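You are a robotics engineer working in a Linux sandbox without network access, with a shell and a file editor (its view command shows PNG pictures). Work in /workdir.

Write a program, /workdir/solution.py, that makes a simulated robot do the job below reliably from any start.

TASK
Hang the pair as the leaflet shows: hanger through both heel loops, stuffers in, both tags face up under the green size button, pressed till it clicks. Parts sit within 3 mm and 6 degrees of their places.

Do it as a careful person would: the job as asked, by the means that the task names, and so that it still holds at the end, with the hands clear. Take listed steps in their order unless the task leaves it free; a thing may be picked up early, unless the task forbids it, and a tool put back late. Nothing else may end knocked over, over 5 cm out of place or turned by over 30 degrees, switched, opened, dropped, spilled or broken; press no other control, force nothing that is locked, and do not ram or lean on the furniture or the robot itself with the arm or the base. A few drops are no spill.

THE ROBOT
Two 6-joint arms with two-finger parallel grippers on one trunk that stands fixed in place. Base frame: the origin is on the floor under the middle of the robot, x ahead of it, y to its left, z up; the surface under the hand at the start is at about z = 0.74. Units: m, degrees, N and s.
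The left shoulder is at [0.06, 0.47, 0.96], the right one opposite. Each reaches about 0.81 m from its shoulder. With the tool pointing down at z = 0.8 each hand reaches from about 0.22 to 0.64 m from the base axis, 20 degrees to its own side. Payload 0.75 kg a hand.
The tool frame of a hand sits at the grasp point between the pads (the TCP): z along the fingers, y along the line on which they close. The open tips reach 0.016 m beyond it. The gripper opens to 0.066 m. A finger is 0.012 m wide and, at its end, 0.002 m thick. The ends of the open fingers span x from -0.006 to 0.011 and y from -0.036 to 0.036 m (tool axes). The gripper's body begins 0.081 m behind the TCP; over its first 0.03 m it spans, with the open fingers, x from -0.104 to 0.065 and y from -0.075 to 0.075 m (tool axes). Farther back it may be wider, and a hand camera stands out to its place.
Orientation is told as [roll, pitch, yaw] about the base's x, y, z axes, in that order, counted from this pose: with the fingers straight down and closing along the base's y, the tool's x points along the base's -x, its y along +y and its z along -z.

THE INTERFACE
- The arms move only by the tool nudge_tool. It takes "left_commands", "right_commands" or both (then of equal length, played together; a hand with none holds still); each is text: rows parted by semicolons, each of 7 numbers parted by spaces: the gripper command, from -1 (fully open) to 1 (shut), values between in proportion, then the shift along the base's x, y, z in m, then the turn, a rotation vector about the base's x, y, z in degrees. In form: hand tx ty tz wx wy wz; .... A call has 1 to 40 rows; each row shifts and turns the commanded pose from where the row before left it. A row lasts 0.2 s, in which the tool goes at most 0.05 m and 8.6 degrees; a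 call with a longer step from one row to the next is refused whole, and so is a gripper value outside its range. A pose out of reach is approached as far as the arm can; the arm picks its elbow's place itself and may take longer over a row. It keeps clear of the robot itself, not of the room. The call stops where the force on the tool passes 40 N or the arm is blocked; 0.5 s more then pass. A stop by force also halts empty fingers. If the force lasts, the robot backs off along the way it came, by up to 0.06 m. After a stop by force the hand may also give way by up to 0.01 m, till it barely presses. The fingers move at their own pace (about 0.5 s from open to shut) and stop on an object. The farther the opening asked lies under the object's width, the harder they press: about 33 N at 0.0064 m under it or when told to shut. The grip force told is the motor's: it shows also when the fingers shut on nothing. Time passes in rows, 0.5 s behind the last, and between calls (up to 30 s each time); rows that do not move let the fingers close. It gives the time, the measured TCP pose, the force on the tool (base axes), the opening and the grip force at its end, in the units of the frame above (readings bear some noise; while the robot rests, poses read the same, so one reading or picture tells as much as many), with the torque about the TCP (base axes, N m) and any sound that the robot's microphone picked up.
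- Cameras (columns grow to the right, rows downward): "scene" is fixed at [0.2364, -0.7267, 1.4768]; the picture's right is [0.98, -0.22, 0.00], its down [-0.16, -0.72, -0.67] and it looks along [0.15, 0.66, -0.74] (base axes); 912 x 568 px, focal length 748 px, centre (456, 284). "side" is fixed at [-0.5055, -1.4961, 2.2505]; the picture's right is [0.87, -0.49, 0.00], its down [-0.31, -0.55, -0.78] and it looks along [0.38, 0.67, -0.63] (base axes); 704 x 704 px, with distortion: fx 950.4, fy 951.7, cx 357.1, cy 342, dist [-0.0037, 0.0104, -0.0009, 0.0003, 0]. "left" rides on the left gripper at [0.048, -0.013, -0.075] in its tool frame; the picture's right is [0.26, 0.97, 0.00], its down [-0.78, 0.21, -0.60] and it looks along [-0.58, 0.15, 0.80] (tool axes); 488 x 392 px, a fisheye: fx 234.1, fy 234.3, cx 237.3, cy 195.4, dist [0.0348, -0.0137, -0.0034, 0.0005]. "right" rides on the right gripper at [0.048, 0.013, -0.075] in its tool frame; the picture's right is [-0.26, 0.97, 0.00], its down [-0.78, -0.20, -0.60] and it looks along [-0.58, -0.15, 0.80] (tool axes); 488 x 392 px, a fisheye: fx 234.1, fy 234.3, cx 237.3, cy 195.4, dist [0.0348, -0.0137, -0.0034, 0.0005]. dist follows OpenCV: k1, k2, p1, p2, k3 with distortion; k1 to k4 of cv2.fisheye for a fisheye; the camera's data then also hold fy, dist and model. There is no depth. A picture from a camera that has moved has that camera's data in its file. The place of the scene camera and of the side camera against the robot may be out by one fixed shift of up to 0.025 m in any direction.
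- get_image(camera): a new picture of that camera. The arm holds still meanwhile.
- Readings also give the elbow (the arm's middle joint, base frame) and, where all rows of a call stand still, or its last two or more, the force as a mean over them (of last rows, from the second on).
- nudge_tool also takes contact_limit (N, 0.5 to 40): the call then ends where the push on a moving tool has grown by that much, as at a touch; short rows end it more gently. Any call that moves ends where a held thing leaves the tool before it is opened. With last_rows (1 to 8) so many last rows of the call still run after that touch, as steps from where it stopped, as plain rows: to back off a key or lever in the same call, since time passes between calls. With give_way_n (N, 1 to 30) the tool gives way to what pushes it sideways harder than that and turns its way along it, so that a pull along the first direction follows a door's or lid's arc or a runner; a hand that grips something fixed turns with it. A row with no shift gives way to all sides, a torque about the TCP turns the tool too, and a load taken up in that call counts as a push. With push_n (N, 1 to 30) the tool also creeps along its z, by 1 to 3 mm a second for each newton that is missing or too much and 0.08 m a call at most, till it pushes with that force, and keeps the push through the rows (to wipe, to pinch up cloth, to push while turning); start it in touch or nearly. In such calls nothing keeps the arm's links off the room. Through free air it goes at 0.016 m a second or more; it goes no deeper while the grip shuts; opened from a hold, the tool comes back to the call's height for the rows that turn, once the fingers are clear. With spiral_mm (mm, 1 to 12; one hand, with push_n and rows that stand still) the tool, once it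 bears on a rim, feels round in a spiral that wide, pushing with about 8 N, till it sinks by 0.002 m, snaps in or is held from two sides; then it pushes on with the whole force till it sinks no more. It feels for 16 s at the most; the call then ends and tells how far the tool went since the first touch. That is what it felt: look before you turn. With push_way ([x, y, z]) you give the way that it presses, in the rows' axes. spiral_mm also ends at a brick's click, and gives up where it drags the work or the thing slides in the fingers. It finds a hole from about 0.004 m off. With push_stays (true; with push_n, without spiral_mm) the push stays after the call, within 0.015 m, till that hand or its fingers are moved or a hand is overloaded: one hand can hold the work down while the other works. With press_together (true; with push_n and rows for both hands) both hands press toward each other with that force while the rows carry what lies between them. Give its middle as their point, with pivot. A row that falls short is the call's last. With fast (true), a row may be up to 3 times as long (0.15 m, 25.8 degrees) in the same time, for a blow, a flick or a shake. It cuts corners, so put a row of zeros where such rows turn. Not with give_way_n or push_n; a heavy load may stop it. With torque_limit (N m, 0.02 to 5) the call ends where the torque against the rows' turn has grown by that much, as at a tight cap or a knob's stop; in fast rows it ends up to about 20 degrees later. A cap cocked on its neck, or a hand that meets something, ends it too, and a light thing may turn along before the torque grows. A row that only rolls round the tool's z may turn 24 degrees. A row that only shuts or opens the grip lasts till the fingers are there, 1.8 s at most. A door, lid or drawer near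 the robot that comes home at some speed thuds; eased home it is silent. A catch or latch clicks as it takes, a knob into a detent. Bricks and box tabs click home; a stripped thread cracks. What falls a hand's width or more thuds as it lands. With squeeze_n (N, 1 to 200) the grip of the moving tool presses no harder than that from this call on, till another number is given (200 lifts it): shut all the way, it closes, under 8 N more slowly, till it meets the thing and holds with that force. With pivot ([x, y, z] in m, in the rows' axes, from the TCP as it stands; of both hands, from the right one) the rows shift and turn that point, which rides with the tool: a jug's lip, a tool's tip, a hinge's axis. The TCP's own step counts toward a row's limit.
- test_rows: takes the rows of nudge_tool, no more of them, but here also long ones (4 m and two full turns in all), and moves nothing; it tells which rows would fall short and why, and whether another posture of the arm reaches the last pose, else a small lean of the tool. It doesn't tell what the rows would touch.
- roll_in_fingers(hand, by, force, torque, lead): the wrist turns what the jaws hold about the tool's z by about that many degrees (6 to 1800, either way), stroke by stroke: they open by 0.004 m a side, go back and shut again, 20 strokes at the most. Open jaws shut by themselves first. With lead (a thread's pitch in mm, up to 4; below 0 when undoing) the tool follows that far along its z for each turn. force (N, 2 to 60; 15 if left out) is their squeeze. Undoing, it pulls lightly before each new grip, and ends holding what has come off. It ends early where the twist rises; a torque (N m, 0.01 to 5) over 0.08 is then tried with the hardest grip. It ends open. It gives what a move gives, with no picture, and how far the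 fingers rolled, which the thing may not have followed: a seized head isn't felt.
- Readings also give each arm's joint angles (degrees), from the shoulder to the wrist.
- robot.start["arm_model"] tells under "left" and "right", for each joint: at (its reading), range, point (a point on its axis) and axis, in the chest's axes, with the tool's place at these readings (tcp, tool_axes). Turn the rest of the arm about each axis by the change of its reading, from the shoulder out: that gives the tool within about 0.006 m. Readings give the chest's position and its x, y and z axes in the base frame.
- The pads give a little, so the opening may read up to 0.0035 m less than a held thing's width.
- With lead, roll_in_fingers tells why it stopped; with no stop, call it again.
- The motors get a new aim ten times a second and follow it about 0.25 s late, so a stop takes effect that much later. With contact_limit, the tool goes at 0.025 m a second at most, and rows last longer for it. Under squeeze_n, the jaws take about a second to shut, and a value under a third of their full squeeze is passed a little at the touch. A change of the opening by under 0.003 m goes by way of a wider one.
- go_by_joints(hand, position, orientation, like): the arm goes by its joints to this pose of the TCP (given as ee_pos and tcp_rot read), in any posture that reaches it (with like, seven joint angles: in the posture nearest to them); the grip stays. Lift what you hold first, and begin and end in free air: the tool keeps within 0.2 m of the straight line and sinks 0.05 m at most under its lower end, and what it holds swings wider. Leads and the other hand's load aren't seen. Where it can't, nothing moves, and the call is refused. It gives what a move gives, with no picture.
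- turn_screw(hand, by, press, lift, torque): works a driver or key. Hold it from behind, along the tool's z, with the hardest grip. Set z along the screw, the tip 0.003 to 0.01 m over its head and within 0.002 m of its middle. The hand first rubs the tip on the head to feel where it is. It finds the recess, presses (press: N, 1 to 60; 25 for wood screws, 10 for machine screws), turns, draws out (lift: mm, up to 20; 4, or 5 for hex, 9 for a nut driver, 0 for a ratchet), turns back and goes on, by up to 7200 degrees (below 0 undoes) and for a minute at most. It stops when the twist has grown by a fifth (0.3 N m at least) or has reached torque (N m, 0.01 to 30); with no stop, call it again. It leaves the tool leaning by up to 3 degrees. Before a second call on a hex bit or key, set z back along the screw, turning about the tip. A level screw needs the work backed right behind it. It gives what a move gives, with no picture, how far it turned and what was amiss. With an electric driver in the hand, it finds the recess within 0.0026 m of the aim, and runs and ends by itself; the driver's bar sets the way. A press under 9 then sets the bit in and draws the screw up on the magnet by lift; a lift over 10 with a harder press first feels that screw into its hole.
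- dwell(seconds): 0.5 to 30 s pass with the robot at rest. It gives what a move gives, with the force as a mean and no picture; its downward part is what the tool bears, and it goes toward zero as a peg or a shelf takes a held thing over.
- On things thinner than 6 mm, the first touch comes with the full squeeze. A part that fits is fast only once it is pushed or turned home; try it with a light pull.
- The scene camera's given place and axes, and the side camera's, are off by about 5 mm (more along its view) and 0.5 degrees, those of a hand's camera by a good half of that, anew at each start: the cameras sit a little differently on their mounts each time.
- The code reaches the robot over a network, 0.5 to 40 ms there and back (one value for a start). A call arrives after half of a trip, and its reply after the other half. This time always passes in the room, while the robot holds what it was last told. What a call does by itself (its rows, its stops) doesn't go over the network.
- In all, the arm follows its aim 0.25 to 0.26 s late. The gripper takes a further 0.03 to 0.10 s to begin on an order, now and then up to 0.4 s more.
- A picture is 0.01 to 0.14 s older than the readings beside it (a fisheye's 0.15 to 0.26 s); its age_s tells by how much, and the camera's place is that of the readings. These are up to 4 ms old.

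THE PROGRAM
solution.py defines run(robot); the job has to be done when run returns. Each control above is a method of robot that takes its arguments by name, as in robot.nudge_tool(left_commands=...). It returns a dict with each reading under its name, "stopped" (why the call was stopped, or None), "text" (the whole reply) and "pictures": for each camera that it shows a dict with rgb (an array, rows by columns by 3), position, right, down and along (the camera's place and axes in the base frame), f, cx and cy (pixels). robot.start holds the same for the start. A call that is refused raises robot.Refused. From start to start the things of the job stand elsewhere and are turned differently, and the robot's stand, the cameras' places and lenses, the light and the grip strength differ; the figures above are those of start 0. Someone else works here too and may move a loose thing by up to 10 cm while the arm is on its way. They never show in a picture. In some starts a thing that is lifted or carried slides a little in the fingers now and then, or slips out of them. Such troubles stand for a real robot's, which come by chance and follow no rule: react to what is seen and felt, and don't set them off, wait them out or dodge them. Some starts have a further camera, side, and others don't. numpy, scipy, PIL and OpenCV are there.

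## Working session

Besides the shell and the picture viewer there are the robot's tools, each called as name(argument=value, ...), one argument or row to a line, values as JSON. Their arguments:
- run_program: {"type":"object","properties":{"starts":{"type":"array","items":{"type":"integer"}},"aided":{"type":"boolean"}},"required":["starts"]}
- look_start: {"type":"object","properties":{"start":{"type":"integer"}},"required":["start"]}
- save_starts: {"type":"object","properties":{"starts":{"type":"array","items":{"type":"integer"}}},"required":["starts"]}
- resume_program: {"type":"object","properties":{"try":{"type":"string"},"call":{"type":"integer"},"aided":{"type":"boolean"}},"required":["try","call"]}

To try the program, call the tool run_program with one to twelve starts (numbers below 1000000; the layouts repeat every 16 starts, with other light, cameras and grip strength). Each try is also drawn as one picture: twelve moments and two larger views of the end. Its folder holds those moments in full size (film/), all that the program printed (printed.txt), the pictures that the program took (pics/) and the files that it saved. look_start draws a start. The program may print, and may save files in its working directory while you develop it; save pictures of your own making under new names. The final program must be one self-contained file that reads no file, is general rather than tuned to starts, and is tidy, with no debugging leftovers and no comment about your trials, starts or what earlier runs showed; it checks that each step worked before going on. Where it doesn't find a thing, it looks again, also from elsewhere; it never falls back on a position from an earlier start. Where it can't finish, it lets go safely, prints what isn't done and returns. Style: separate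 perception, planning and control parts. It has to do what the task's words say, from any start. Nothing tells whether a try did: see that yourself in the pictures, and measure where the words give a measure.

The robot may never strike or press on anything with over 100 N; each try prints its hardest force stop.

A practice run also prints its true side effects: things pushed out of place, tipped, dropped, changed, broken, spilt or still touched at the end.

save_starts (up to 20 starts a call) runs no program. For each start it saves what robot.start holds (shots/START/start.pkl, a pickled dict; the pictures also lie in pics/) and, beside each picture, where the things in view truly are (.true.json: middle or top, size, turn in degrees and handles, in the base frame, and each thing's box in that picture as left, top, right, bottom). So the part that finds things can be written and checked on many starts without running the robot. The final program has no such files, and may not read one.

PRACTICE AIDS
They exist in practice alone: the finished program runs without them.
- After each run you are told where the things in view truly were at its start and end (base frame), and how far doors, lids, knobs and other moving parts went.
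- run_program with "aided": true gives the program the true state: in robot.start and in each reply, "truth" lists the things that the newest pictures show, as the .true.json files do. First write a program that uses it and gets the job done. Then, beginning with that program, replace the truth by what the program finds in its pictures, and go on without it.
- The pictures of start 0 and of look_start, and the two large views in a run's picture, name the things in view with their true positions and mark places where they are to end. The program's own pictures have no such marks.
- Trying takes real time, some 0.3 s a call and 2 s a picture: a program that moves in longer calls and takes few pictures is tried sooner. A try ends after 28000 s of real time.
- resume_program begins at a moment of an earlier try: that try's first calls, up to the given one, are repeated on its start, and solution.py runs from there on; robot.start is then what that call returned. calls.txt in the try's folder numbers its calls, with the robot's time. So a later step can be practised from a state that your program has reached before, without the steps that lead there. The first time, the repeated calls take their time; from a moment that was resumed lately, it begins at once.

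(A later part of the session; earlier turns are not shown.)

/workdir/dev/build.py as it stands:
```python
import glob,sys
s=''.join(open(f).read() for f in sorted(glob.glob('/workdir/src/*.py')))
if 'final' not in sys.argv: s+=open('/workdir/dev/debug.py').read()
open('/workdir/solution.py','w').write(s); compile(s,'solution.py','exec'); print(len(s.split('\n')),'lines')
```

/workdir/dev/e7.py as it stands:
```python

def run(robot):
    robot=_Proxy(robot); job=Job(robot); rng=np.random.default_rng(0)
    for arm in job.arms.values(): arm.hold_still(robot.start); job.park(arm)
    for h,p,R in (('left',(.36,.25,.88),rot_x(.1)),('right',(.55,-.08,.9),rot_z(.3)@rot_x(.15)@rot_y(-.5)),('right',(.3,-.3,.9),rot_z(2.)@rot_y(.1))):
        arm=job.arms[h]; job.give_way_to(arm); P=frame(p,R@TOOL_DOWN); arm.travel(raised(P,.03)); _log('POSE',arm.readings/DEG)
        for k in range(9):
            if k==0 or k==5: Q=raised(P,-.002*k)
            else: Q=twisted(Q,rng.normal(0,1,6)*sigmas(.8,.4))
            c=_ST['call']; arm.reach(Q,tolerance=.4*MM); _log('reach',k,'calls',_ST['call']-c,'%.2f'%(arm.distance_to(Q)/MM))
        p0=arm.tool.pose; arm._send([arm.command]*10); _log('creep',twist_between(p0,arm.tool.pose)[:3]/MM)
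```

```bash
cd /workdir; cat src/60_plan.py
```

```text
# ======================================================================================
# Planning: room for the hand
# ======================================================================================

FINE_GRID = Grid(2 * MM)
FINGER_POINTS = FINGERS[1].surface(3.5 * MM)
HAND_POINTS = HAND.surface(13 * MM)


def finger_points(gap):
    """Points all over both fingers, in the tool frame."""
    one = FINGER_POINTS + (0, gap / 2, 0)
    return np.vstack([one, one * (1, -1, 1)])


def apply_each(poses, points):
    return points @ poses[..., :3, :3].swapaxes(-1, -2) + poses[..., None, :3, 3]


class Obstacles:
    """A height map of bodies, given as (kind, pose), and of a scene's unknown things and the
    deck; grown by a few margins."""

    MARGINS = np.array([0, 2, 4, 8, 14, 22]) * MM

    def __init__(self, bodies, scene=None):
        heights = np.zeros(FINE_GRID.shape, np.float32)
        if scene:
            others = scene.table.heights()
            others[SEARCH_GRID.centres(0)[:, 0].reshape(others.shape) < DECK_EDGE] = DECK_TOP
            heights = cv2.resize(np.float32(np.where(others > TABLE_Z, others, 0)), FINE_GRID.shape[::-1],
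                                 interpolation=cv2.INTER_NEAREST)
        for kind, pose in bodies:
            points = apply(pose, kind.skin)
            np.maximum.at(heights, FINE_GRID.index(points), np.float32(points[:, 2]))
        self.layers = []
        for margin in self.MARGINS:
            disc = cv2.getStructuringElement(cv2.MORPH_ELLIPSE, (2 * round(margin / FINE_GRID.cell) + 1,) * 2)
            self.layers.append(cv2.dilate(heights, disc) + margin)

    def room(self, points):
        """The widest margin that each set of points keeps from the obstacles; negative if none."""
        cells = FINE_GRID.index(points)
        room = np.full(points.shape[:-2], -MM)
        for margin, layer in zip(self.MARGINS, self.layers):
            room = np.where(np.all(points[..., 2] > layer[cells], axis=-1), margin, room)
        return room

    def hand_cost(self, poses, gap):
        """What the tightness of a hand at these poses costs; infinite where it would touch."""
        body, fingers = apply_each(poses, HAND_POINTS), apply_each(poses, finger_points(gap))
        tips = finger_points(gap)[:, 2] > 0
        rooms = [np.minimum(self.room(body), body[..., 2].min(axis=-1) - TABLE_Z),
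                 self.room(fingers[..., ~tips, :]), self.room(fingers[..., tips, :])]
        costs = [(np.inf, 14, 5, 1.5, 0.2, 0), (np.inf, 4, 1.5, 0.3, 0, 0), (3, 1, 0.4, 0.1, 0, 0)]
        total = np.where(fingers[..., 2].min(axis=-1) > TABLE_Z - 1.5 * MM, 0.0, np.inf)
        for room, cost in zip(rooms, costs):
            total = total + np.r_[np.inf, cost][np.searchsorted(self.MARGINS, room + 1e-9)]
        return total


def standing_bodies(scene, without=()):
    return [(thing.kind, thing.pose) for thing in scene.things
            if thing.found and not thing.held and thing not in without]


# ======================================================================================
# Planning: paths, as joint readings for each row of a call
# ======================================================================================

def eased(twist, step):
    """Shares of a move, slow at both ends, in rows of about that length at most."""
    length = max(np.linalg.norm(twist[:3]) / step, np.linalg.norm(twist[3:]) / min(7 * DEG, 10 * step))
    even = np.linspace(0, 1, max(2, math.ceil(1.3 * length + 1)))[1:]
    return even - 0.5 * np.sin(2 * math.pi * even) / (2 * math.pi)


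def straight_path(tool, start, end, step):
    twist = twist_between(start, end)
    return tool.readings_for(np.array([twisted(start, share * twist) for share in eased(twist, step)]))


def swing_path(tool, first, last, step):
    """All joints turn evenly."""
    speed = tool.linkage.jacobian((first + last) / 2) * (last - first)
    twist = np.r_[np.linalg.norm(speed[:3], axis=1), np.abs(speed[3:]).sum(axis=1) * 0.8]
    return first + eased(twist, step)[:, None] * (last - first)


def free_path(scene, tool, end, step=0.03):
    """Up, across and down to a pose, as low as keeps the hand and its load clear; None if no
    height does."""
    obstacles, load = Obstacles(standing_bodies(scene), scene), scene.load_of(tool)
    points = np.vstack([HAND_POINTS, finger_points(tool.gap)] + ([apply(load.local, load.kind.hull)] if load else []))
    ends = tool.pose, end
    for height in min(pose[2, 3] for pose in ends) + np.arange(0, 0.36, 0.02):
        first, last = (np.clip(tool.readings_for(raised(pose, max(0, height - pose[2, 3]))),
                               JOINT_LOW - 6 * DEG, JOINT_HIGH + 3 * DEG) for pose in ends)
        across = swing_path(tool, first, last, step)
        poses = np.array([tool.pose_at(row) for row in [first, *swing_path(tool, first, last, 0.015)]])
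        cloud = apply_each(poses, points)
        if obstacles.room(cloud).min() >= Obstacles.MARGINS[-1] and cloud[..., 2].min() > TABLE_Z + 0.015:
            legs = [(ends[0], poses[0]), (poses[-1], end)]
            up, down = (straight_path(tool, a, b, 0.7 * step)[:None if np.abs(a - b).max() > MM else 0] for a, b in legs)
            return np.vstack([up, across, down])
    return None


def parking_pose(tool):
    """Folded over the deck, out of the other arm's way and of the cameras' sight."""
    return tool.pose_at(np.array([-80 * tool.linkage.side, -25, 122, 0, 83, 0]) * DEG)


def lookout_pose(tool, spot, height=0.2):
    """A pose from which the hand's camera sees a spot of the table, or None."""
    away = spot[:2] - tool.linkage.shoulder[:2]
    heading = math.atan2(away[1], away[0])
    for pitch, back in itertools.product((0, -15, -30), (0.05, 0.1, 0.15, 0.2, 0.25)):
        pose = frame((*(spot[:2] - back * unit(away)), TABLE_Z + height),
                     rot_z(heading) @ rot_y(pitch * DEG) @ TOOL_DOWN)
        if joint_room(tool.readings_for(pose)) > 5 * DEG and back >= -0.004 * pitch:
            return pose
    return None


# ======================================================================================
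# Planning: grasps
# ======================================================================================

@dataclass
class Grasp:
    """The tool's pose in a part's frame, the part's width there and how wide to open for it."""
    pose: np.ndarray
    width: float
    opening: float
    cost: float


def pinch(x, z, heading, pitch, roll, width, spare, cost=0.0):
    """A grasp with the middle of the fingertips at (x, 0, z) in the part's frame; in millimetres
    and degrees.  A negative pitch leans the hand toward its camera."""
    turn = rot_z(heading * DEG) @ rot_x(roll * DEG) @ rot_y(pitch * DEG) @ TOOL_DOWN
    pose = frame(np.array([x, 0, z]) * MM - turn @ FINGERTIP, turn)
    return Grasp(pose, width * MM, min(FULL_GAP, (width + 2 * spare) * MM),
                 cost + (pitch / 25) ** 2 + (roll / 6) ** 2)


def shows_point(grasp, point):
    """Whether a point of the part (millimetres) lies within the hand camera's picture."""
    seen = apply(inverse(grasp.pose), np.array(point) * MM) - (0.048, 0, -0.075)
    return -100 * DEG < math.atan2(seen[0], seen[2]) < 2 * DEG


def grasps_of(kind):
    pitches, headings = range(-45, 41, 5), range(0, 360, 15)

    def sine(degrees):
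        return abs(math.sin(degrees * DEG))

    if kind is HANGER:
        return [pinch(-28.1, 7 + 4 * sine(pitch), heading, pitch, 0, 6.8, 7, 0.5 * sine(heading) ** 2)
                for heading in headings for pitch in pitches]
    if kind is BUTTON:
        return [pinch(0, 6 + 3 * sine(pitch), heading, pitch, 0, 18.6, 7) for heading in headings for pitch in pitches]
    if kind is STUFFER:
        return [pinch(0, 52, heading, pitch, roll, 39.6 if heading % 180 else 30.8, 5, 0.5 * bool(heading % 180))
                for heading in (0, 90, 180, 270) for pitch in pitches for roll in (-8, 0, 8)]
    if kind in SHOES:
        grasps = [pinch(x, z, heading, pitch, roll, 58, 8, (64 - x) / 20 + (z - 48) / 5)
                  for x, z in ((48, 48), (56, 48), (64, 48), (40, 55), (52, 55))
                  for heading in (0, 180) for pitch in range(-60, 36, 5) for roll in range(-15, 16, 5)]
        for grasp in grasps:
            grasp.cost += 0 if shows_point(grasp, (0, 0, 72)) else 2.5
        return [grasp for grasp in grasps if apply(grasp.pose, [0, 0, -0.015])[0] < 0.071]
    return [pinch(-36, -3 - 20 * sine(roll), heading, pitch, roll, 40, 4, abs(roll) / 4)
            for heading in (0, 180) for pitch in pitches for roll in (-8, -4, 0, 4, 8)]


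GRASPS = {kind: grasps_of(kind) for kind in (HANGER, KRAFT_TAG, BARCODE_TAG, STUFFER, BUTTON) + SHOES}


def reach_cost(tool, poses):
    """What nearness to the joints' limits costs at these tool poses; infinite beyond them."""
    room = joint_room(tool.readings_for(poses))
    return np.where(room > 0, 3 * np.maximum(1 - room / (14 * DEG), 0) ** 2, np.inf)


def standing_cost(tool, kind, poses, obstacles, wanted=True):
    """For each (wanted) grasp of a kind, the cost of holding the part at the worst of these poses."""
    grasps = GRASPS[kind]
    hands = np.array(poses)[:, None] @ np.array([grasp.pose for grasp in grasps])
    lifted = hands.copy()
    lifted[..., 2, 3] += 0.03
    cost = np.where(wanted, np.maximum(reach_cost(tool, hands), reach_cost(tool, lifted)).max(axis=0), np.inf)
    openings = np.array([grasp.opening for grasp in grasps])
    for opening in np.unique(openings):
        chosen = np.isfinite(cost) & (openings == opening)
        if chosen.any():
            cost[chosen] += obstacles.hand_cost(hands[:, chosen], opening).max(axis=0)
    return cost


def picking_cost(tool, kind, pose, obstacles):
    return standing_cost(tool, kind, [pose], obstacles) + [grasp.cost for grasp in GRASPS[kind]]


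# ======================================================================================
# Planning: where the parts go, and how they get there
# ======================================================================================

@dataclass
class Goal:
    """A part's place on a base (None for the room), and the shifts from it, in the base's axes,
    by way of which the part comes in."""
    base: Thing
    local: np.ndarray
    approach: np.ndarray = field(default_factory=lambda: np.array([(0, 0, 20), (0, 0, 4)]) * MM)

    @property
    def pose(self):
        return self.local if self.base is None else self.base.pose @ self.local

    def off(self, shift):
        """The pose moved by a shift in the base's axes."""
        return shifted(self.pose, shift if self.base is None else self.base.pose[:3, :3] @ shift)

    def track(self):
        """The poses that the part passes at its lowest."""
        entry = self.approach[0] * (1, 1, 0)
        return [self.off(share * entry) for share in ((1, 0.5, 0) if entry.any() else (0,))]

    def variants(self, kind):
        """The same place with the part turned in each way that makes no difference."""
        count = min(24, round(2 * math.pi / kind.period))
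        return [Goal(self.base, self.local @ flat(0, 0, 0, 2 * math.pi * k / count), self.approach)
                for k in range(count)]

    def miss(self, thing):
        """How far a thing is from the place: its middle's distance, its turn and its tilt."""
        error, middle = inverse(self.pose) @ thing.pose, thing.kind.mesh.centre
        return (np.linalg.norm(apply(error, middle) - middle), abs(wrap(yaw_of(error), thing.kind.period)),
                tilt_of(error))


@dataclass(eq=False)
class Step:
    """A step of the leaflet: a kind of part, its place on the jig, the step that it rests on."""
    kind: Kind
    on_jig: np.ndarray
    base: "Step"
    approach: list
    thing: Thing = None

    def planned_goal(self, scene):
        return Goal(scene.one(JIG), self.on_jig, np.array(self.approach) * MM)

    def goal(self, scene):
        """The place as it follows from where the base truly lies."""
        if self.base is None:
            return self.planned_goal(scene)
        local = inverse(self.base.on_jig) @ self.on_jig
        return Goal(self.base.thing, local, np.array(self.approach) * MM)


def leaflet_steps():
    def from_above(*heights):
        return [(0, 0, height) for height in heights]

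    hanger = Step(HANGER, place(0, 0, 70), None, from_above(36, 14, 6))
    shoes = [Step(kind, place(18, 43 * side, 0), None,
                  [(0, 36 * side, 30), (0, 29 * side, 1.5), (0, 14 * side, 1.5), (0, 0, 1.5)])
             for kind, side in zip(SHOES, (1, -1))]
    stuffers = [Step(STUFFER, shoe.on_jig @ place(47.5, 0, 18), shoe, from_above(80, 55, 8)) for shoe in shoes]
    return [hanger, *shoes, *stuffers,
            Step(KRAFT_TAG, place(-28.1, 0, 74, -90), hanger, from_above(38, 16, 7)),
            Step(BARCODE_TAG, place(-28.1, 0, 75, 90), hanger, from_above(38, 15, 6)),
            Step(BUTTON, place(-28.1, 0, 76), hanger, from_above(36, 14, 8))]


@dataclass
class Carry:
    """One pick and place."""
    thing: Thing
    tool: Tool
    grasp: Grasp
    goal: Goal
    cost: float
    final: bool = True


class Planner:
    """Chooses the next carry toward a step, minding the steps still to come."""

    EASY, RELAY = 7.0, 4.0

    def __init__(self, scene, steps):
        self.scene, self.steps = scene, steps

    def candidates(self, step):
        """The things that could serve for a step."""
        if step.thing:
            return [step.thing]
        return [thing for thing in self.scene.all(step.kind) if all(other.thing is not thing for other in self.steps)]

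    def loose_things(self):
        return [thing for thing in self.scene.things if thing.found and thing.kind in GRASPS
                and all(step.thing is not thing for step in self.steps)]

    def open_steps(self):
        return [step for step in self.steps if step.thing is None]

    def zones(self, steps):
        return [(step.kind, pose) for step in steps for pose in step.planned_goal(self.scene).track()]

    def obstacles(self, without, extra=()):
        return Obstacles(standing_bodies(self.scene, without) + list(extra), self.scene)

    def obstacles_at(self, step):
        """What will stand about when the time of that step has come."""
        earlier = [other for other in self.steps[:self.steps.index(step)] if other.thing is None]
        return self.obstacles(self.loose_things() + [step.thing],
                              [(other.kind, other.planned_goal(self.scene).pose) for other in earlier])

    def direct(self, thing, start, goal, obstacles, goal_obstacles):
        """The cheapest way for one hand to take a part from a pose to a goal, or None."""
        best, kind = None, thing.kind
        for tool in self.scene.tools.values():
            picking = picking_cost(tool, kind, start, obstacles)
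            for variant in goal.variants(kind):
                wanted = picking < (best.cost if best else np.inf)
                costs = picking + standing_cost(tool, kind, variant.track(), goal_obstacles, wanted)
                index = np.argmin(costs)
                cost = costs[index] + 0.1 * abs(wrap(yaw_of(variant.pose) - yaw_of(start)))
                if cost < (best.cost if best else np.inf):
                    best = Carry(thing, tool, GRASPS[kind][index], variant, cost)
        return best

    def free_places(self, thing, obstacles):
        """Poses where a part can wait: well clear of everything, and a tag on a pedestal."""
        scene, kind = self.scene, thing.kind
        if kind in (KRAFT_TAG, BARCODE_TAG):
            middle = flat(*kind.mesh.centre[:2])
            poses = np.array([scene.one(REST).pose @ ON_REST[tag] @ middle @ place(0, 0, 0, turn) @ inverse(middle)
                              for tag in (KRAFT_TAG, BARCODE_TAG) for turn in range(0, 360, 15)])
            return poses[obstacles.room(apply_each(poses, kind.hull) + 4.3 * MM * UP) >= 4 * MM]
        taken = (obstacles.layers[0][::2, ::2] > 0) | ~scene.table.support()
        room = cv2.distanceTransform(np.uint8(~taken), cv2.DIST_L2, 5) * SEARCH_GRID.cell
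        poses = np.array([flat(x, y, TABLE_Z, yaw) for x in np.arange(0.26, 0.66, 0.035)
                          for y in np.arange(-0.6, 0.6, 0.035) for yaw in np.arange(0, kind.period - 1e-9, 20 * DEG)])
        outline = cv2.convexHull(np.float32(kind.hull[:, :2]))[:, 0]
        points = np.vstack([level(outline, 0), kind.hull[::25]])
        return poses[room[SEARCH_GRID.index(apply_each(poses, points))].min(axis=1) > 0.03]

    def relay(self, thing, step, waits):
        """The first leg of the cheapest way to a step's place by a free place, or None.  A thing
        that waits there keeps out of the way of the steps before its own."""
        kind, start, goal = thing.kind, thing.pose, step.planned_goal(self.scene)
        now, then = self.obstacles([thing]), self.obstacles_at(step)
        meanwhile = self.obstacles([thing], self.zones(self.open_steps())) if waits else now
        places = self.free_places(thing, meanwhile)
        hands = np.array([grasp.pose for grasp in GRASPS[kind]])
        own = np.array([grasp.cost for grasp in GRASPS[kind]])

        def estimate(tool, costs):
            """For each place, the cost of the best grasp that also reaches it."""
            usable = np.argsort(costs)[:np.isfinite(costs).sum()]
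            usable = usable[np.unique(np.geomspace(1, len(usable) + 1e-6, 50).astype(int)) - 1] if len(usable) else usable
            return (reach_cost(tool, places[:, None] @ hands[usable]) + costs[usable]).min(axis=1, initial=np.inf)

        tools = self.scene.tools.values()
        first = np.min([estimate(tool, picking_cost(tool, kind, start, now)) for tool in tools], 0)
        second = np.min([estimate(tool, own + standing_cost(tool, kind, variant.track(), then))
                         for tool in tools for variant in goal.variants(kind)[:2]], 0)
        detour = sum(np.linalg.norm(places[:, :2, 3] - end[:2, 3], axis=1) for end in (start, goal.pose))
        bounds, best = first + second + detour, None
        for index in np.argsort(bounds)[:20]:
            if bounds[index] >= (best.cost - 0.5 if best else np.inf):
                break
            leg = self.direct(thing, start, Goal(None, places[index]), now, now)
            onward = leg and self.direct(thing, leg.goal.pose, goal, meanwhile if waits else then, then)
            if onward and leg.cost + onward.cost + detour[index] < (best.cost if best else np.inf):
                best = Carry(thing, leg.tool, leg.grasp, leg.goal, leg.cost + onward.cost + detour[index], False)
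        return best

    def ease_of_picking(self, thing, obstacles):
        return min(picking_cost(tool, thing.kind, thing.pose, obstacles).min() for tool in self.scene.tools.values())

    def crowding(self, thing):
        """The loose neighbour that makes a thing hard to pick up, if there is one."""
        cost = self.ease_of_picking(thing, self.obstacles([thing]))
        for other in self.loose_things() if cost > self.EASY else ():
            if other is not thing and np.linalg.norm(other.middle - thing.middle) < 0.2:
                if self.ease_of_picking(thing, self.obstacles([thing, other])) < cost - 6:
                    return other
        return None

    def in_the_way(self, thing, step):
        """A loose thing that lies where the step's part must go, or that it would hem in."""
        goal = step.planned_goal(self.scene)
        zone = Obstacles(self.zones([step]))
        for other in self.loose_things():
            if other is thing or np.linalg.norm(other.middle - apply(goal.pose, step.kind.mesh.centre)) > 0.25:
                continue
            if step.kind in SHOES and zone.room(apply(other.pose, other.kind.hull)) < 14 * MM:
                return other
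            hemmed = self.ease_of_picking(other, self.obstacles([other, thing], [(step.kind, goal.pose)]))
            if hemmed > self.EASY and hemmed > self.ease_of_picking(other, self.obstacles([other, thing])) + 6:
                return other
        return None

    def put_aside(self, thing, depth=2):
        """The carry that takes a thing, or first what hems it in, out of the way."""
        neighbour = depth and self.crowding(thing)
        carry = neighbour and self.put_aside(neighbour, depth - 1)
        return carry or self.relay(thing, [step for step in self.open_steps() if step.kind is thing.kind][-1], True)

    def next_carry(self, step):
        """The next carry toward a step; None if there is no way."""
        options = []
        for thing in self.candidates(step):
            obstacles = self.obstacles([thing])
            carry = self.direct(thing, thing.pose, step.goal(self.scene), obstacles, obstacles)
            options.append((carry.cost if carry else np.inf, thing, carry))
        cost, thing, carry = min(options, key=lambda option: option[0])
        blocker = None if step.thing else self.in_the_way(thing, step) or self.crowding(thing)
        aside = blocker and self.put_aside(blocker)
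        if aside or cost < self.EASY or step.thing:
            return aside or carry
        relay = self.relay(thing, step, False)
        return relay if relay and relay.cost + self.RELAY < cost else carry
```

View /workdir/start0/pics/000_scene.png

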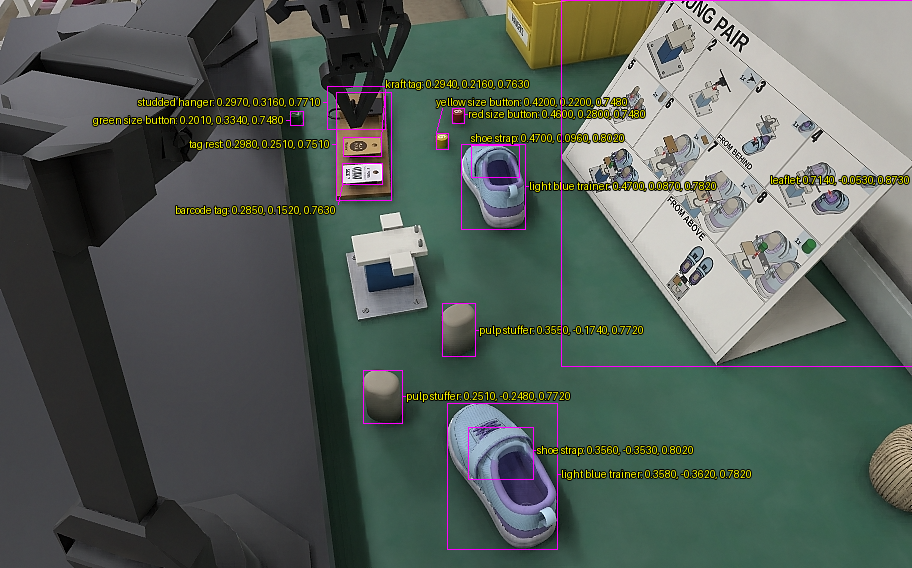

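```bash
cd /workdir; sed -i 's/    for arm in job.arms.values(): arm.hold_still(robot.start); job.park(arm)/    job.survey()/' dev/e7.py; python dev/build.py; cat dev/e7.py >> solution.py; grep -v "^ *[0-9.]* *mv" runs/008_start8/log.txt | cut -c1-220 | tail -40
```

```text
2190 lines
    self.carry_out(carry, step)
    ~~~~~~~~~~~~~~^^^^^^^^^^^^^
  File "solution.py", line 2127, in <lambda>
    setattr(cls, name, lambda s, *a, **k: fn(old, s, *a, **k))
                                          ~~^^^^^^^^^^^^^^^^^
  File "solution.py", line 2165, in _
    try: old(s, c, step)
         ~~~^^^^^^^^^^^^
  File "solution.py", line 2066, in carry_out
    self.put(arm, carry.thing, carry.goal)
    ~~~~~~~~^^^^^^^^^^^^^^^^^^^^^^^^^^^^^^
  File "solution.py", line 2037, in put
    self.steer(arm, aim(shift), (0.7 if goal.base else 1.5) * MM, check)
    ~~~~~~~~~~^^^^^^^^^^^^^^^^^^^^^^^^^^^^^^^^^^^^^^^^^^^^^^^^^^^^^^^^^^
  File "solution.py", line 2127, in <lambda>
    setattr(cls, name, lambda s, *a, **k: fn(old, s, *a, **k))
                                          ~~^^^^^^^^^^^^^^^^^
  File "solution.py", line 2158, in _
    try: old(s, arm, aim, tol, check)
         ~~~^^^^^^^^^^^^^^^^^^^^^^^^^
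  File "solution.py", line 1975, in steer
    arm.reach(aim(), 0.6 * tolerance)
    ~~~~~~~~~^^^^^^^^^^^^^^^^^^^^^^^^
  File "solution.py", line 1858, in reach
    self.follow([self.readings + self._fine_step(self.tool.readings_for(pose))], learn)
    ~~~~~~~~~~~^^^^^^^^^^^^^^^^^^^^^^^^^^^^^^^^^^^^^^^^^^^^^^^^^^^^^^^^^^^^^^^^^^^^^^^^
  File "solution.py", line 2127, in <lambda>
    setattr(cls, name, lambda s, *a, **k: fn(old, s, *a, **k))
                                          ~~^^^^^^^^^^^^^^^^^
  File "solution.py", line 2146, in _
    try: old(s, path, learn)
         ~~~^^^^^^^^^^^^^^^^
  File "solution.py", line 1813, in follow
    self._send(commands)
    ~~~~~~~~~~^^^^^^^^^^
  File "solution.py", line 1798, in _send
    raise Setback("the %s arm was stopped: %s" % (self.hand, reply["stopped"]))
<run_path>.Setback: the left arm was stopped: stopped in row 2 (left hand): the force on the tool passed its limit at 40 N (the readings are from after the stop); the commanded pose is now the measured one

 112.9 END cpu 23 pics 23 calls 100
```

run_program(
  starts=[1,8],
)

```text
start 1: the program ran to its end; ended at 228 s after 120 calls; force stops 0; side effects: none; picture: runs/011_start1/film.png
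truly, at the start (base frame, m): studded hanger middle [0.352, 0.294, 0.771], turned -81.0 degrees; kraft tag middle [0.377, 0.196, 0.763], turned -81.0 degrees; barcode tag middle [0.388, 0.132, 0.763], turned -81.0 degrees; light blue trainer middle [0.434, -0.474, 0.782], turned -94.0 degrees; pulp stuffer middle [0.261, -0.169, 0.772], turned 27.0 degrees; light blue trainer middle [0.401, -0.258, 0.782], turned -164.0 degrees; pulp stuffer middle [0.601, -0.306, 0.772], turned 46.0 degrees; green size button middle [0.263, 0.268, 0.748], turned 163.0 degrees; shoe strap middle [0.403, -0.268, 0.802], turned to -0.0 degrees (shut 0.0, open 110.0); tag rest middle [0.372, 0.231, 0.751], turned -81.0 degrees; yellow size button middle [0.47, 0.22, 0.748], turned -90.0 degrees; shoe strap middle [0.443, -0.474, 0.802], turned to -0.0 degrees (shut 0.0, open 110.0); red size button middle [0.51, 0.28, 0.748], turned -90.0 degrees; leaflet middle [0.721, 0.06, 0.873], turned -74.0 degrees
truly, at the end (base frame, m): studded hanger middle [0.352, 0.294, 0.771], turned -81.0 degrees; kraft tag middle [0.377, 0.196, 0.763], turned -81.0 degrees; barcode tag middle [0.388, 0.132, 0.763], turned -81.0 degrees; light blue trainer middle [0.434, -0.474, 0.782], turned -94.0 degrees; pulp stuffer middle [0.261, -0.169, 0.772], turned 27.0 degrees; light blue trainer middle [0.401, -0.258, 0.782], turned -164.0 degrees; pulp stuffer middle [0.601, -0.306, 0.772], turned 46.0 degrees; green size button middle [0.263, 0.268, 0.748], turned 163.0 degrees; shoe strap middle [0.403, -0.268, 0.802], turned to -0.0 degrees (shut 0.0, open 110.0); shoe strap middle [0.443, -0.474, 0.802], turned to -0.0 degrees (shut 0.0, open 110.0); tag rest middle [0.372, 0.231, 0.751], turned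 -81.0 degrees
truly, parts that move: shoe strap turns from 0 (shut) to 110 (open) degrees: -0 at the start, -0 to -0 on the way, -0 at the end; shoe strap turns from 0 (shut) to 110 (open) degrees: -0 at the start, -0 to -0 on the way, -0 at the end; shoe strap turns from 0 (shut) to 110 (open) degrees: -0 at the start, -0 to -0 on the way, -0 at the end

start 8: the program ran to its end; ended at 234 s after 122 calls; force stops 0; side effects: none; picture: runs/011_start8/film.png
truly, at the start (base frame, m): studded hanger middle [0.33, 0.369, 0.771], turned -88.0 degrees; kraft tag middle [0.342, 0.27, 0.763], turned -88.0 degrees; barcode tag middle [0.344, 0.205, 0.763], turned -88.0 degrees; light blue trainer middle [0.527, -0.42, 0.782], turned -2.0 degrees; pulp stuffer middle [0.44, -0.185, 0.772], turned -142.0 degrees; light blue trainer middle [0.267, -0.192, 0.782], turned -150.0 degrees; pulp stuffer middle [0.447, -0.394, 0.772], turned 60.0 degrees; green size button middle [0.306, 0.126, 0.748], turned -69.0 degrees; shoe strap middle [0.272, -0.2, 0.802], turned to -0.0 degrees (shut 0.0, open 110.0); yellow size button middle [0.42, 0.22, 0.748], turned -90.0 degrees; tag rest middle [0.341, 0.305, 0.751], turned -88.0 degrees; red size button middle [0.46, 0.28, 0.748], turned -90.0 degrees; shoe strap middle [0.527, -0.411, 0.802], turned to -0.0 degrees (shut 0.0, open 110.0); leaflet middle [0.7, -0.082, 0.873], turned -97.0 degrees
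truly, at the end (base frame, m): studded hanger middle [0.33, 0.369, 0.771], turned -88.0 degrees; kraft tag middle [0.342, 0.27, 0.763], turned -88.0 degrees; barcode tag middle [0.344, 0.205, 0.763], turned -88.0 degrees; light blue trainer middle [0.527, -0.42, 0.782], turned -2.0 degrees; pulp stuffer middle [0.44, -0.185, 0.772], turned -142.0 degrees; light blue trainer middle [0.267, -0.192, 0.782], turned -150.0 degrees; pulp stuffer middle [0.447, -0.394, 0.772], turned 60.0 degrees; green size button middle [0.306, 0.126, 0.748], turned -69.0 degrees; shoe strap middle [0.272, -0.2, 0.802], turned to -0.0 degrees (shut 0.0, open 110.0); shoe strap middle [0.527, -0.411, 0.802], turned to -0.0 degrees (shut 0.0, open 110.0); tag rest middle [0.341, 0.305, 0.751], turned -88.0 degrees; yellow size button middle [0.42, 0.22, 0.748], turned -90.0 degrees
truly, parts that move: shoe strap turns from 0 (shut) to 110 (open) degrees: -0 at the start, -0 to -0 on the way, -0 at the end; shoe strap turns from 0 (shut) to 110 (open) degrees: -0 at the start, -0 to -0 on the way, -0 at the end; shoe strap turns from 0 (shut) to 110 (open) degrees: -0 at the start, -0 to -0 on the way, -0 at the end
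```

```bash
cd /workdir; for s in 1 8; do grep -E "reach|creep|POSE|END|TEXT" runs/011_start$s/log.txt | cut -c1-100 | awk '{printf "%s | ", $0} /creep/{print ""}' | sed 's/ *[0-9.]* reach//g; s/calls//g'; echo; done; sed -n '/POSE/,$p' runs/011_start1/log.txt | head -60 | cut -c1-260
```

```text
  29.0 POSE [-38.46  11.69 105.37   6.97  68.15 -42.16] | 0  4 2.45 | 1  4 2.41 | 2  4 0.63 | 3  4 1.13 | 4  4 0.73 | 5  4 0.70 | 6  4 0.86 | 7  4 1.31 | 8  4 1.05 |   88.4 creep [ 0.1 -0.   0.1] | 
 102.1 POSE [39.55 38.75 62.33 -2.8  48.93 29.77] | 0  4 1.63 | 1  4 1.69 | 2  4 0.80 | 3  4 0.95 | 4  4 0.85 | 5  4 1.13 | 6  4 2.63 | 7  4 3.33 | 8  4 2.14 |  162.3 creep [ 0.  -0.1  0.3] | 
 169.3 POSE [ 38.94  -7.34 122.01  -4.6   63.67 -70.36] | 0  4 0.83 | 1  4 0.83 | 2  4 0.66 | 3  4 1.16 | 4  3 0.15 | 5  4 0.68 | 6  4 1.29 | 7  4 1.20 | 8  4 0.31 |  227.9 creep [0.5 0.2 0.1] | 

  31.8 POSE [-39.28  11.77 105.02   4.9   66.16 -38.99] | 0  4 0.96 | 1  4 0.75 | 2  4 1.10 | 3  4 1.99 | 4  4 2.14 | 5  4 0.96 | 6  4 0.81 | 7  4 2.52 | 8  4 0.65 |   91.3 creep [ 0.2 -0.3  0.3] | 
 106.4 POSE [40.32 40.16 61.55 -8.16 50.33 26.78] | 0  4 1.94 | 1  4 1.43 | 2  4 2.20 | 3  4 1.14 | 4  4 1.46 | 5  4 0.84 | 6  4 1.72 | 7  4 1.05 | 8  4 4.01 |  165.5 creep [-0.3   0.19 -0.2 ] | 
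 175.6 POSE [ 39.86  -4.75 121.54  -9.66  64.83 -72.86] | 0  4 1.20 | 1  4 1.36 | 2  4 0.93 | 3  3 0.37 | 4  4 0.60 | 5  4 0.92 | 6  4 1.46 | 7  4 1.34 | 8  4 1.20 |  233.5 creep [-0.5  -0.3  -0.21] | 

  29.0 POSE [-38.46  11.69 105.37   6.97  68.15 -42.16]
  31.5     mv l n5 28.4mm err [-2.   0.6 -1.9] [-0.   0.3 -0.2] dq [ 0.08  2.32  2.78 -0.03 -5.17 -0.21] qe [-0.01  0.01  0.41 -0.23 -0.19  0.26] ..rr.r lo [-0.21 -1.61 -0.75 -0.14  0.02 -0.39] hi [ 0.19  0.09 -0.    0.26  0.67  0.42]
  33.1     mv l n1 2.8mm err [-1.7  1.8 -1. ] [0.4 0.4 0.2] dq [ 0.    0.   -0.43  0.24  0.22 -0.27] qe [ 0.03 -0.    0.25  0.04  0.27 -0.21] ..rrrr lo [-0.23 -1.61 -0.96 -0.14  0.02 -0.22] hi [ 0.17  0.09 -0.    0.23  0.44  0.42]
  34.6     mv l n1 2.7mm err [-0.7  0.3 -0.2] [ 0.1  0.1 -0.3] dq [ 0.    0.   -0.25 -0.09 -0.27  0.26] qe [-0.04 -0.02  0.09  0.03  0.06  0.21] ...rrr lo [-0.2  -1.6  -1.04 -0.17 -0.02 -0.22] hi [ 0.2   0.1  -0.08  0.23  0.44  0.24]
  36.1     mv l n1 0.7mm err [ 1.6 -1.5  1.1] [-0.2 -0.3  0. ] dq [ 0.03  0.   -0.06  0.   -0.09 -0.24] qe [-0.03  0.05 -0.34 -0.   -0.02 -0.07] .....r lo [-0.17 -1.64 -0.74 -0.17 -0.01 -0.16] hi [0.23 0.06 0.22 0.23 0.46 0.24]
  36.1 reach 0 calls 4 2.45
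  37.7     mv l n1 2.0mm err [-0.6  0.7 -0.9] [0.2 0.3 0. ] dq [ 0.01  0.1   0.    0.    0.49 -0.09] qe [ 0.03  0.14  0.02 -0.03  0.18  0.02] ....r. lo [-0.21 -1.76 -0.76 -0.14 -0.02 -0.17] hi [ 0.19 -0.06  0.2   0.26  0.31  0.22]
  39.2     mv l n1 1.2mm err [ 0.9 -0.5  1.1] [ 0.1 -0.2 -0.1] dq [-0.12  0.   -0.15  0.21  0.   -0.19] qe [-0.08 -0.04 -0.19  0.21  0.09 -0.12] r..r.. lo [-0.15 -1.72 -0.6  -0.22 -0.09 -0.07] hi [ 0.19 -0.02  0.36  0.08  0.24  0.32]
  40.7     mv l n1 1.5mm err [-2.8  0.9 -2.4] [-0.   0.5 -0. ] dq [ 0.    0.    0.24 -0.07 -0.13 -0.02] qe [-0.01 -0.01  0.54 -0.34 -0.19  0.19] ..rrr. lo [-0.14 -1.72 -0.65  0.06  0.08 -0.22] hi [ 0.19 -0.02 -0.1   0.36  0.4   0.17]
  42.3     mv l n1 3.8mm err [-0.4  1.1 -2. ] [ 0.5  0.3 -0. ] dq [ 0.1  -0.34 -0.09  0.2  -0.45 -0.05] qe [-0.03  0.37 -0.07  0.26  0.27 -0.15] rrrr.. lo [-0.14 -2.17 -0.59 -0.16 -0.15 -0.1 ] hi [ 0.22 -0.02 -0.04  0.14  0.17  0.3 ]
  42.3 reach 1 calls 4 2.41
  43.8     mv l n1 2.1mm err [ 0.5  0.1 -0.3] [-0. -0. -0.] dq [ 0.34 -0.56  0.44 -0.48 -1.    0.5 ] qe [ 0.07  0.07 -0.03 -0.02 -0.07  0.07] .rrr.r lo [-0.2  -2.23 -0.59 -0.15 -0.09 -0.1 ] hi [ 0.17 -0.02 -0.01  0.15  0.23  0.24]
  45.4     mv l n1 0.5mm err [-0.8 -0.3 -0.1] [ 0.1  0.  -0. ] dq [-0.06  0.    0.    0.    0.1  -0.06] qe [-0.16  0.01  0.03  0.07  0.09 -0.18] r...rr lo [-0.06 -2.23 -0.62 -0.21 -0.17  0.06] hi [ 0.17 -0.02 -0.04  0.09  0.16  0.33]
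  46.9     mv l n1 1.0mm err [-0.6 -0.5 -0.3] [ 0.1 -0.  -0. ] dq [ 0.15 -0.07  0.   -0.06 -0.12  0.17] qe [-0.15  0.02  0.04  0.05 -0.01 -0.17] r...rr lo [-0.06 -2.25 -0.65 -0.25 -0.16  0.06] hi [ 0.32 -0.04 -0.07  0.05  0.17  0.52]
  48.4     mv l n1 0.9mm err [ 0.4  0.5 -0.1] [-0.  0.  0.] dq [ 0.13 -0.05  0.    0.   -0.04  0.13] qe [ 0.12  0.02 -0.01 -0.06 -0.02  0.15] r....r lo [-0.06 -2.27 -0.65 -0.2  -0.14  0.06] hi [ 0.22 -0.06 -0.07  0.1   0.18  0.39]
  48.4 reach 2 calls 4 0.63
  50.0     mv l n1 2.5mm err [-0.5 -0.6  0.2] [0.2 0.  0. ] dq [-0.25 -0.32  0.66 -0.06 -0.66 -0.14] qe [-0.18  0.05 -0.11  0.12  0.19 -0.27] r..r.r lo [ 0.09 -2.31 -0.55 -0.34 -0.31  0.29] hi [ 0.29 -0.1   0.02  0.1   0.02  0.56]
  51.5     mv l n1 0.8mm err [ 0.4 -0.5  0. ] [-0.5 -0.   0. ] dq [ 0.21  0.    0.   -0.19 -0.04  0.34] qe [ 0.15 -0.09  0.1  -0.36 -0.34  0.3 ] r..r.r lo [-0.04 -2.23 -0.64 -0.03 -0.02  0.03] hi [ 0.16 -0.02 -0.06  0.27  0.31  0.31]
  53.0     mv l n1 0.7mm err [-1.8  1.2 -1.1] [ 0.4  0.3 -0.1] dq [-0.18  0.    0.06  0.44  0.11 -0.37] qe [-0.11  0.03  0.22  0.17  0.22 -0.13] r..rrr lo [ 0.05 -2.26 -0.83 -0.17 -0.2   0.14] hi [ 0.25 -0.05 -0.25  0.13  0.12  0.42]
  54.6     mv l n1 2.3mm err [ 0.5 -0.9  0.3] [-0.2 -0.2 -0.1] dq [ 0.04 -0.17  0.    0.   -0.52 -0.02] qe [-0.02 -0.05  0.01 -0.06 -0.26  0.11] r...rr lo [ 0.05 -2.21 -0.83 -0.12  0.02  0.01] hi [ 0.27 -0.   -0.25  0.18  0.35  0.42]
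  54.6 reach 3 calls 4 1.13
  56.1     mv l n1 1.8mm err [0.4 0.4 0.2] [0.  0.1 0. ] dq [ 0.    0.    0.09  0.41  0.21 -0.47] qe [ 0.09  0.02 -0.07 -0.    0.11  0.05] ....rr lo [-0.02 -2.23 -0.77 -0.12 -0.07 -0.04] hi [ 0.2  -0.02 -0.19  0.18  0.26  0.42]
  57.6     mv l n1 0.6mm err [0.  0.8 0.2] [0.1 0.1 0. ] dq [-0.12  0.    0.    0.05  0.   -0.11] qe [ 0.12 -0.01 -0.03 -0.05  0.17  0.12] r....r lo [-0.15 -2.23 -0.75 -0.08 -0.22 -0.19] hi [ 0.2  -0.02 -0.17  0.22  0.11  0.42]
  59.2     mv l n1 0.8mm err [ 0.5 -1.1  0.3] [-0.1 -0.4 -0.3] dq [-0.16  0.    0.08  0.15 -0.25 -0.22] qe [-0.19 -0.06  0.02  0.24 -0.31 -0.  ] r...rr lo [ 0.01 -2.18 -0.77 -0.28  0.05 -0.18] hi [ 0.21  0.03 -0.19  0.02  0.37  0.42]
  60.7     mv l n1 1.3mm err [-0.3 -0.1 -0.2] [-0.2  0.2  0.1] dq [ 0.19  0.    0.05 -0.24  0.2   0.  ] qe [ 0.1  -0.    0.04 -0.32 -0.04  0.22] r..rr. lo [-0.08 -2.18 -0.8  -0.01  0.05 -0.37] hi [ 0.12  0.03 -0.22  0.29  0.41  0.24]
  60.7 reach 4 calls 4 0.73
  62.6     mv l n2 8.9mm err [-1.1  1.1 -0.6] [ 0.3  0.1 -0.1] dq [-0.02  1.91 -0.85 -0.15  0.32  0.28] qe [-0.06 -0.01  0.17  0.18  0.14 -0.04] .rrr.r lo [-0.01 -2.18 -0.94 -0.21 -0.07 -0.37] hi [ 0.19  0.04 -0.22  0.29  0.29  0.27]
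  64.3     mv l n1 1.6mm err [ 2.1 -0.6  0.9] [-0.3 -0.4 -0. ] dq [ 0.06  0.   -0.15 -0.18 -0.16  0.04] qe [ 0.12 -0.05 -0.16  0.04 -0.26  0.08] ...rr. lo [-0.11 -2.13 -0.81 -0.24  0.15 -0.44] hi [ 0.09  0.08 -0.09  0.29  0.47  0.2 ]
  65.8     mv l n1 2.3mm err [-1.   0.2 -0.6] [0.3 0.2 0.4] dq [-0.12  0.16  0.   -0.06  0.48 -0.06] qe [-0.11  0.15 -0.07  0.06  0.33 -0.49] r...rr lo [-0.01 -2.26 -0.75 -0.29 -0.14 -0.03] hi [ 0.19 -0.04 -0.03  0.24  0.19  0.25]
  67.4     mv l n1 1.2mm err [ 0.4  0.2 -0.3] [-0.1 -0.  -0.1] dq [ 0.08  0.   -0.11  0.   -0.07  0.43] qe [ 0.07  0.01  0.05 -0.02 -0.15  0.22] r...rr lo [-0.08 -2.27 -0.79 -0.27 -0.01 -0.21] hi [ 0.12 -0.05 -0.07  0.26  0.32  0.06]
  67.4 reach 5 calls 4 0.70
  68.9     mv l n1 0.5mm err [ 0.2 -0.6  0.2] [-0.3  0.1  0.3] dq [ 0.15  0.    0.   -0.28 -0.15  0.05] qe [ 0.1  -0.02 -0.03 -0.33 -0.11  0.02] ...... lo [-0.16 -2.25 -0.77  0.01  0.08 -0.22] hi [ 0.04 -0.03 -0.05  0.54  0.41  0.05]
  70.4     mv l n1 0.7mm err [-0.1  1.3 -0.1] [ 0.5 -0.2 -0.3] dq [-0.1   0.05  0.    0.34  0.14  0.  ] qe [-0.11 -0.05  0.13  0.54  0.08 -0.07] r..rr. lo [-0.07 -2.21 -0.88 -0.22  0.01 -0.16] hi [ 0.13  0.01 -0.15  0.08  0.34  0.11]
  72.0     mv l n1 1.3mm err [ 0.1 -0.2  0.3] [-0.  -0.1  0.1] dq [ 0.    0.    0.   -0.32 -0.25 -0.17] qe [-0.02 -0.03 -0.03  0.01  0.   -0.1 ] ...rrr lo [-0.05 -2.18 -0.86 -0.23  0.01 -0.07] hi [ 0.15  0.04 -0.13  0.08  0.34  0.2 ]
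  73.5     mv l n1 0.2mm err [-0.4 -0.4  0.1] [-0.1  0.2  0.1] dq [ 0.14  0.    0.   -0.25  0.    0.35] qe [ 0.05  0.02 -0.07 -0.29  0.12  0.16] r....r lo [-0.09 -2.2  -0.8   0.02 -0.09 -0.21] hi [ 0.11  0.02 -0.08  0.32  0.24  0.07]
  73.5 reach 6 calls 4 0.86
  75.0     mv l n1 0.6mm err [-0.6 -0.6 -0.2] [ 0.2 -0.1  0. ] dq [-0.22  0.06  0.    0.44  0.16 -0.54] qe [-0.24  0.    0.06  0.23 -0.04 -0.39] r..rrr lo [ 0.11 -2.21 -0.85 -0.18 -0.09  0.12] hi [ 0.31  0.01 -0.13  0.12  0.28  0.4 ]
  76.6     mv l n1 0.8mm err [-0.5 -0.5  0.1] [ 0. -0.  0.] dq [0.12 0.   0.   0.   0.   0.16] qe [-0.11 -0.02  0.01  0.    0.01 -0.15] r....r lo [ 0.11 -2.19 -0.86 -0.18 -0.1   0.12] hi [ 0.4   0.03 -0.13  0.12  0.27  0.56]
  78.1     mv l n1 0.8mm err [ 0.8 -0.2  0.3] [-0.3  0.1  0. ] dq [ 0.19  0.    0.   -0.16 -0.07  0.3 ] qe [ 0.19  0.04 -0.15 -0.29  0.01  0.33] ...rrr lo [-0.05 -2.22 -0.73  0.07 -0.11  0.01] hi [ 0.24 -0.   -0.01  0.37  0.27  0.29]
  79.7     mv l n1 0.7mm err [-0.3  1.   0.3] [ 0.4 -0.1 -0.3] dq [-0.12  0.    0.    0.13  0.2  -0.17] qe [-0.1  -0.07  0.05  0.38  0.21  0.01] r..rrr lo [ 0.03 -2.16 -0.78 -0.25 -0.23  0.  ] hi [ 0.24  0.06 -0.06  0.05  0.09  0.29]
  79.7 reach 7 calls 4 1.31
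  81.2     mv l n1 1.1mm err [ 0.5 -0.8 -0.1] [-0.2 -0.2  0. ] dq [-0.38  0.    0.    0.5  -0.09 -1.58] qe [-0.06 -0.    0.02  0.05 -0.28 -0.13] ....r. lo [ 0.09 -2.16 -0.79 -0.29  0.01  0.11] hi [ 0.3   0.06 -0.07  0.01  0.33  0.4 ]
  82.7     mv l n1 1.0mm err [-0.8  0.5  0.5] [0.2 0.3 0. ] dq [0.   0.   0.   0.07 0.27 0.  ] qe [ 0.01 -0.02 -0.05 -0.07  0.37  0.07] ....r. lo [ 0.08 -2.14 -0.75 -0.24 -0.3   0.05] hi [ 0.29  0.08 -0.02  0.06  0.02  0.33]
  84.3     mv l n1 1.0mm err [ 0.5 -0.5 -0.4] [-0.1 -0.  -0.1] dq [ 0.    0.06  0.    0.05 -0.29 -0.05] qe [ 0.01  0.12 -0.1  -0.04 -0.08  0.11] ....rr lo [ 0.07 -2.24 -0.66 -0.2  -0.23 -0.09] hi [ 0.28 -0.02  0.06  0.1   0.09  0.33]
  85.9     mv l n1 0.7mm err [-0.4  0.5 -0.1] [0.  0.1 0.1] dq [ 0.    0.    0.    0.02  0.21 -0.09] qe [ 0.03 -0.03  0.07 -0.03  0.05 -0.04] ....rr lo [ 0.05 -2.22 -0.72 -0.19 -0.28 -0.05] hi [ 0.26  0.   -0.    0.11  0.05  0.33]
  85.9 reach 8 calls 4 1.05
  88.4 creep [ 0.1 -0.   0.1]
  93.8     mv l n19 307.5mm err [-0.9 -0.3  4.4] [-1.2 -0.2 -0.2] dq [-9.   -9.    9.   -7.75  9.    9.  ] qe [-0.22 -0.88 -0.16  0.   -0.16 -0.03] .rrr.r lo [ 0.24 -1.46 -0.59 -0.19 -0.14 -0.03] hi [0.45 0.75 0.13 0.11 0.18 0.36]
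 102.1     mv r n33 486.9mm err [ 1.1 -2.  -6.6] [-0.1  0.7 -0.5] dq [-9.    9.   -9.   -2.86 -9.    9.  ] qe [-0.27  0.63 -0.08  0.26  0.11  0.23] rrr..r lo [-0.11 -1.85 -0.9  -0.26 -0.23 -0.47] hi [ 0.29 -0.15  0.2   0.34  0.42  0.08]
 102.1 POSE [39.55 38.75 62.33 -2.8  48.93 29.77]
 104.4     mv r n4 23.5mm err [-4.3 -0.2 -5.6] [-0.6  0.6 -0. ] dq [ 0.26  0.96  3.08 -0.6  -4.67  0.26] qe [ 0.3   0.11  0.62 -0.28  0.2   0.42] r.r... lo [-0.16 -1.94 -0.9  -0.03 -0.4  -0.82] hi [ 0.04 -0.24 -0.33  0.57  0.25 -0.27]
 106.3     mv r n2 7.1mm err [-0.8  1.  -1.1] [0.1 0.3 0.4] dq [-0.3  -0.11 -0.62  0.28 -0.2  -0.42] qe [-0.02  0.13 -0.06  0.64  0.02 -0.66] rrrr.r lo [-0.15 -2.19 -0.84 -0.27 -0.42 -0.26] hi [ 0.05 -0.24 -0.29  0.03  0.23  0.01]
 107.9     mv r n1 1.8mm err [ 0.5 -0.8 -0.1] [-0.3 -0.2 -0.1] dq [ 0.    0.   -0.24 -0.52  0.34  0.55] qe [ 0.03 -0.01  0.05 -0.52 -0.01  0.34] ...rrr lo [-0.17 -2.18 -0.89  0.17 -0.42 -0.55] hi [ 0.03 -0.23 -0.34  0.47  0.23 -0.27]
 109.4     mv r n1 1.0mm err [0.2 1.5 0.3] [ 0.4 -0.2  0.3] dq [ 0.    0.    0.    0.37 -0.08 -0.21] qe [ 0.   -0.02  0.12  0.34 -0.54 -0.35] ...rrr lo [-0.18 -2.16 -0.99 -0.12  0.03 -0.25] hi [ 0.02 -0.21 -0.44  0.18  0.36  0.02]
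 109.4 reach 0 calls 4 1.63
 111.0     mv r n1 1.2mm err [-0.3 -0.5 -0.1] [ 0.   0.2 -0. ] dq [-0.27  0.    0.    0.73  0.   -1.22] qe [-0.06 -0.03  0.01  0.21  0.19 -0.1 ] ...... lo [-0.12 -2.13 -1.   -0.3  -0.12 -0.16] hi [ 0.08 -0.19 -0.45  0.    0.2   0.11]
 112.5     mv r n1 0.6mm err [1.4 0.2 0.8] [ 0.1 -0.4 -0.1] dq [ 0.    0.    0.    0.08 -0.16 -0.17] qe [-0.    0.04 -0.13 -0.28 -0.23  0.19] ...r.r lo [-0.12 -2.17 -0.9  -0.3   0.07 -0.37] hi [ 0.08 -0.23 -0.35  0.29  0.4   0.11]
 114.0     mv r n1 1.6mm err [-1.1 -0.1 -0.4] [-0.2  0.2  0.2] dq [ 0.    0.    0.    0.3   0.4  -0.21] qe [ 0.02 -0.02  0.03  0.19  0.27 -0.3 ] ...rrr lo [-0.14 -2.15 -0.92 -0.3  -0.16 -0.11] hi [ 0.06 -0.21 -0.37  0.13  0.16  0.16]
 115.6     mv r n1 1.2mm err [1.2 0.4 0.9] [ 0.1 -0.3 -0.2] dq [ 0.    0.    0.   -0.27 -0.29  0.38] qe [ 0.    0.04 -0.13 -0.24 -0.21  0.27] ...rrr lo [-0.14 -2.19 -0.81 -0.1   0.02 -0.34] hi [ 0.06 -0.24 -0.26  0.2   0.34 -0.07]
 115.6 reach 1 calls 4 1.69
```

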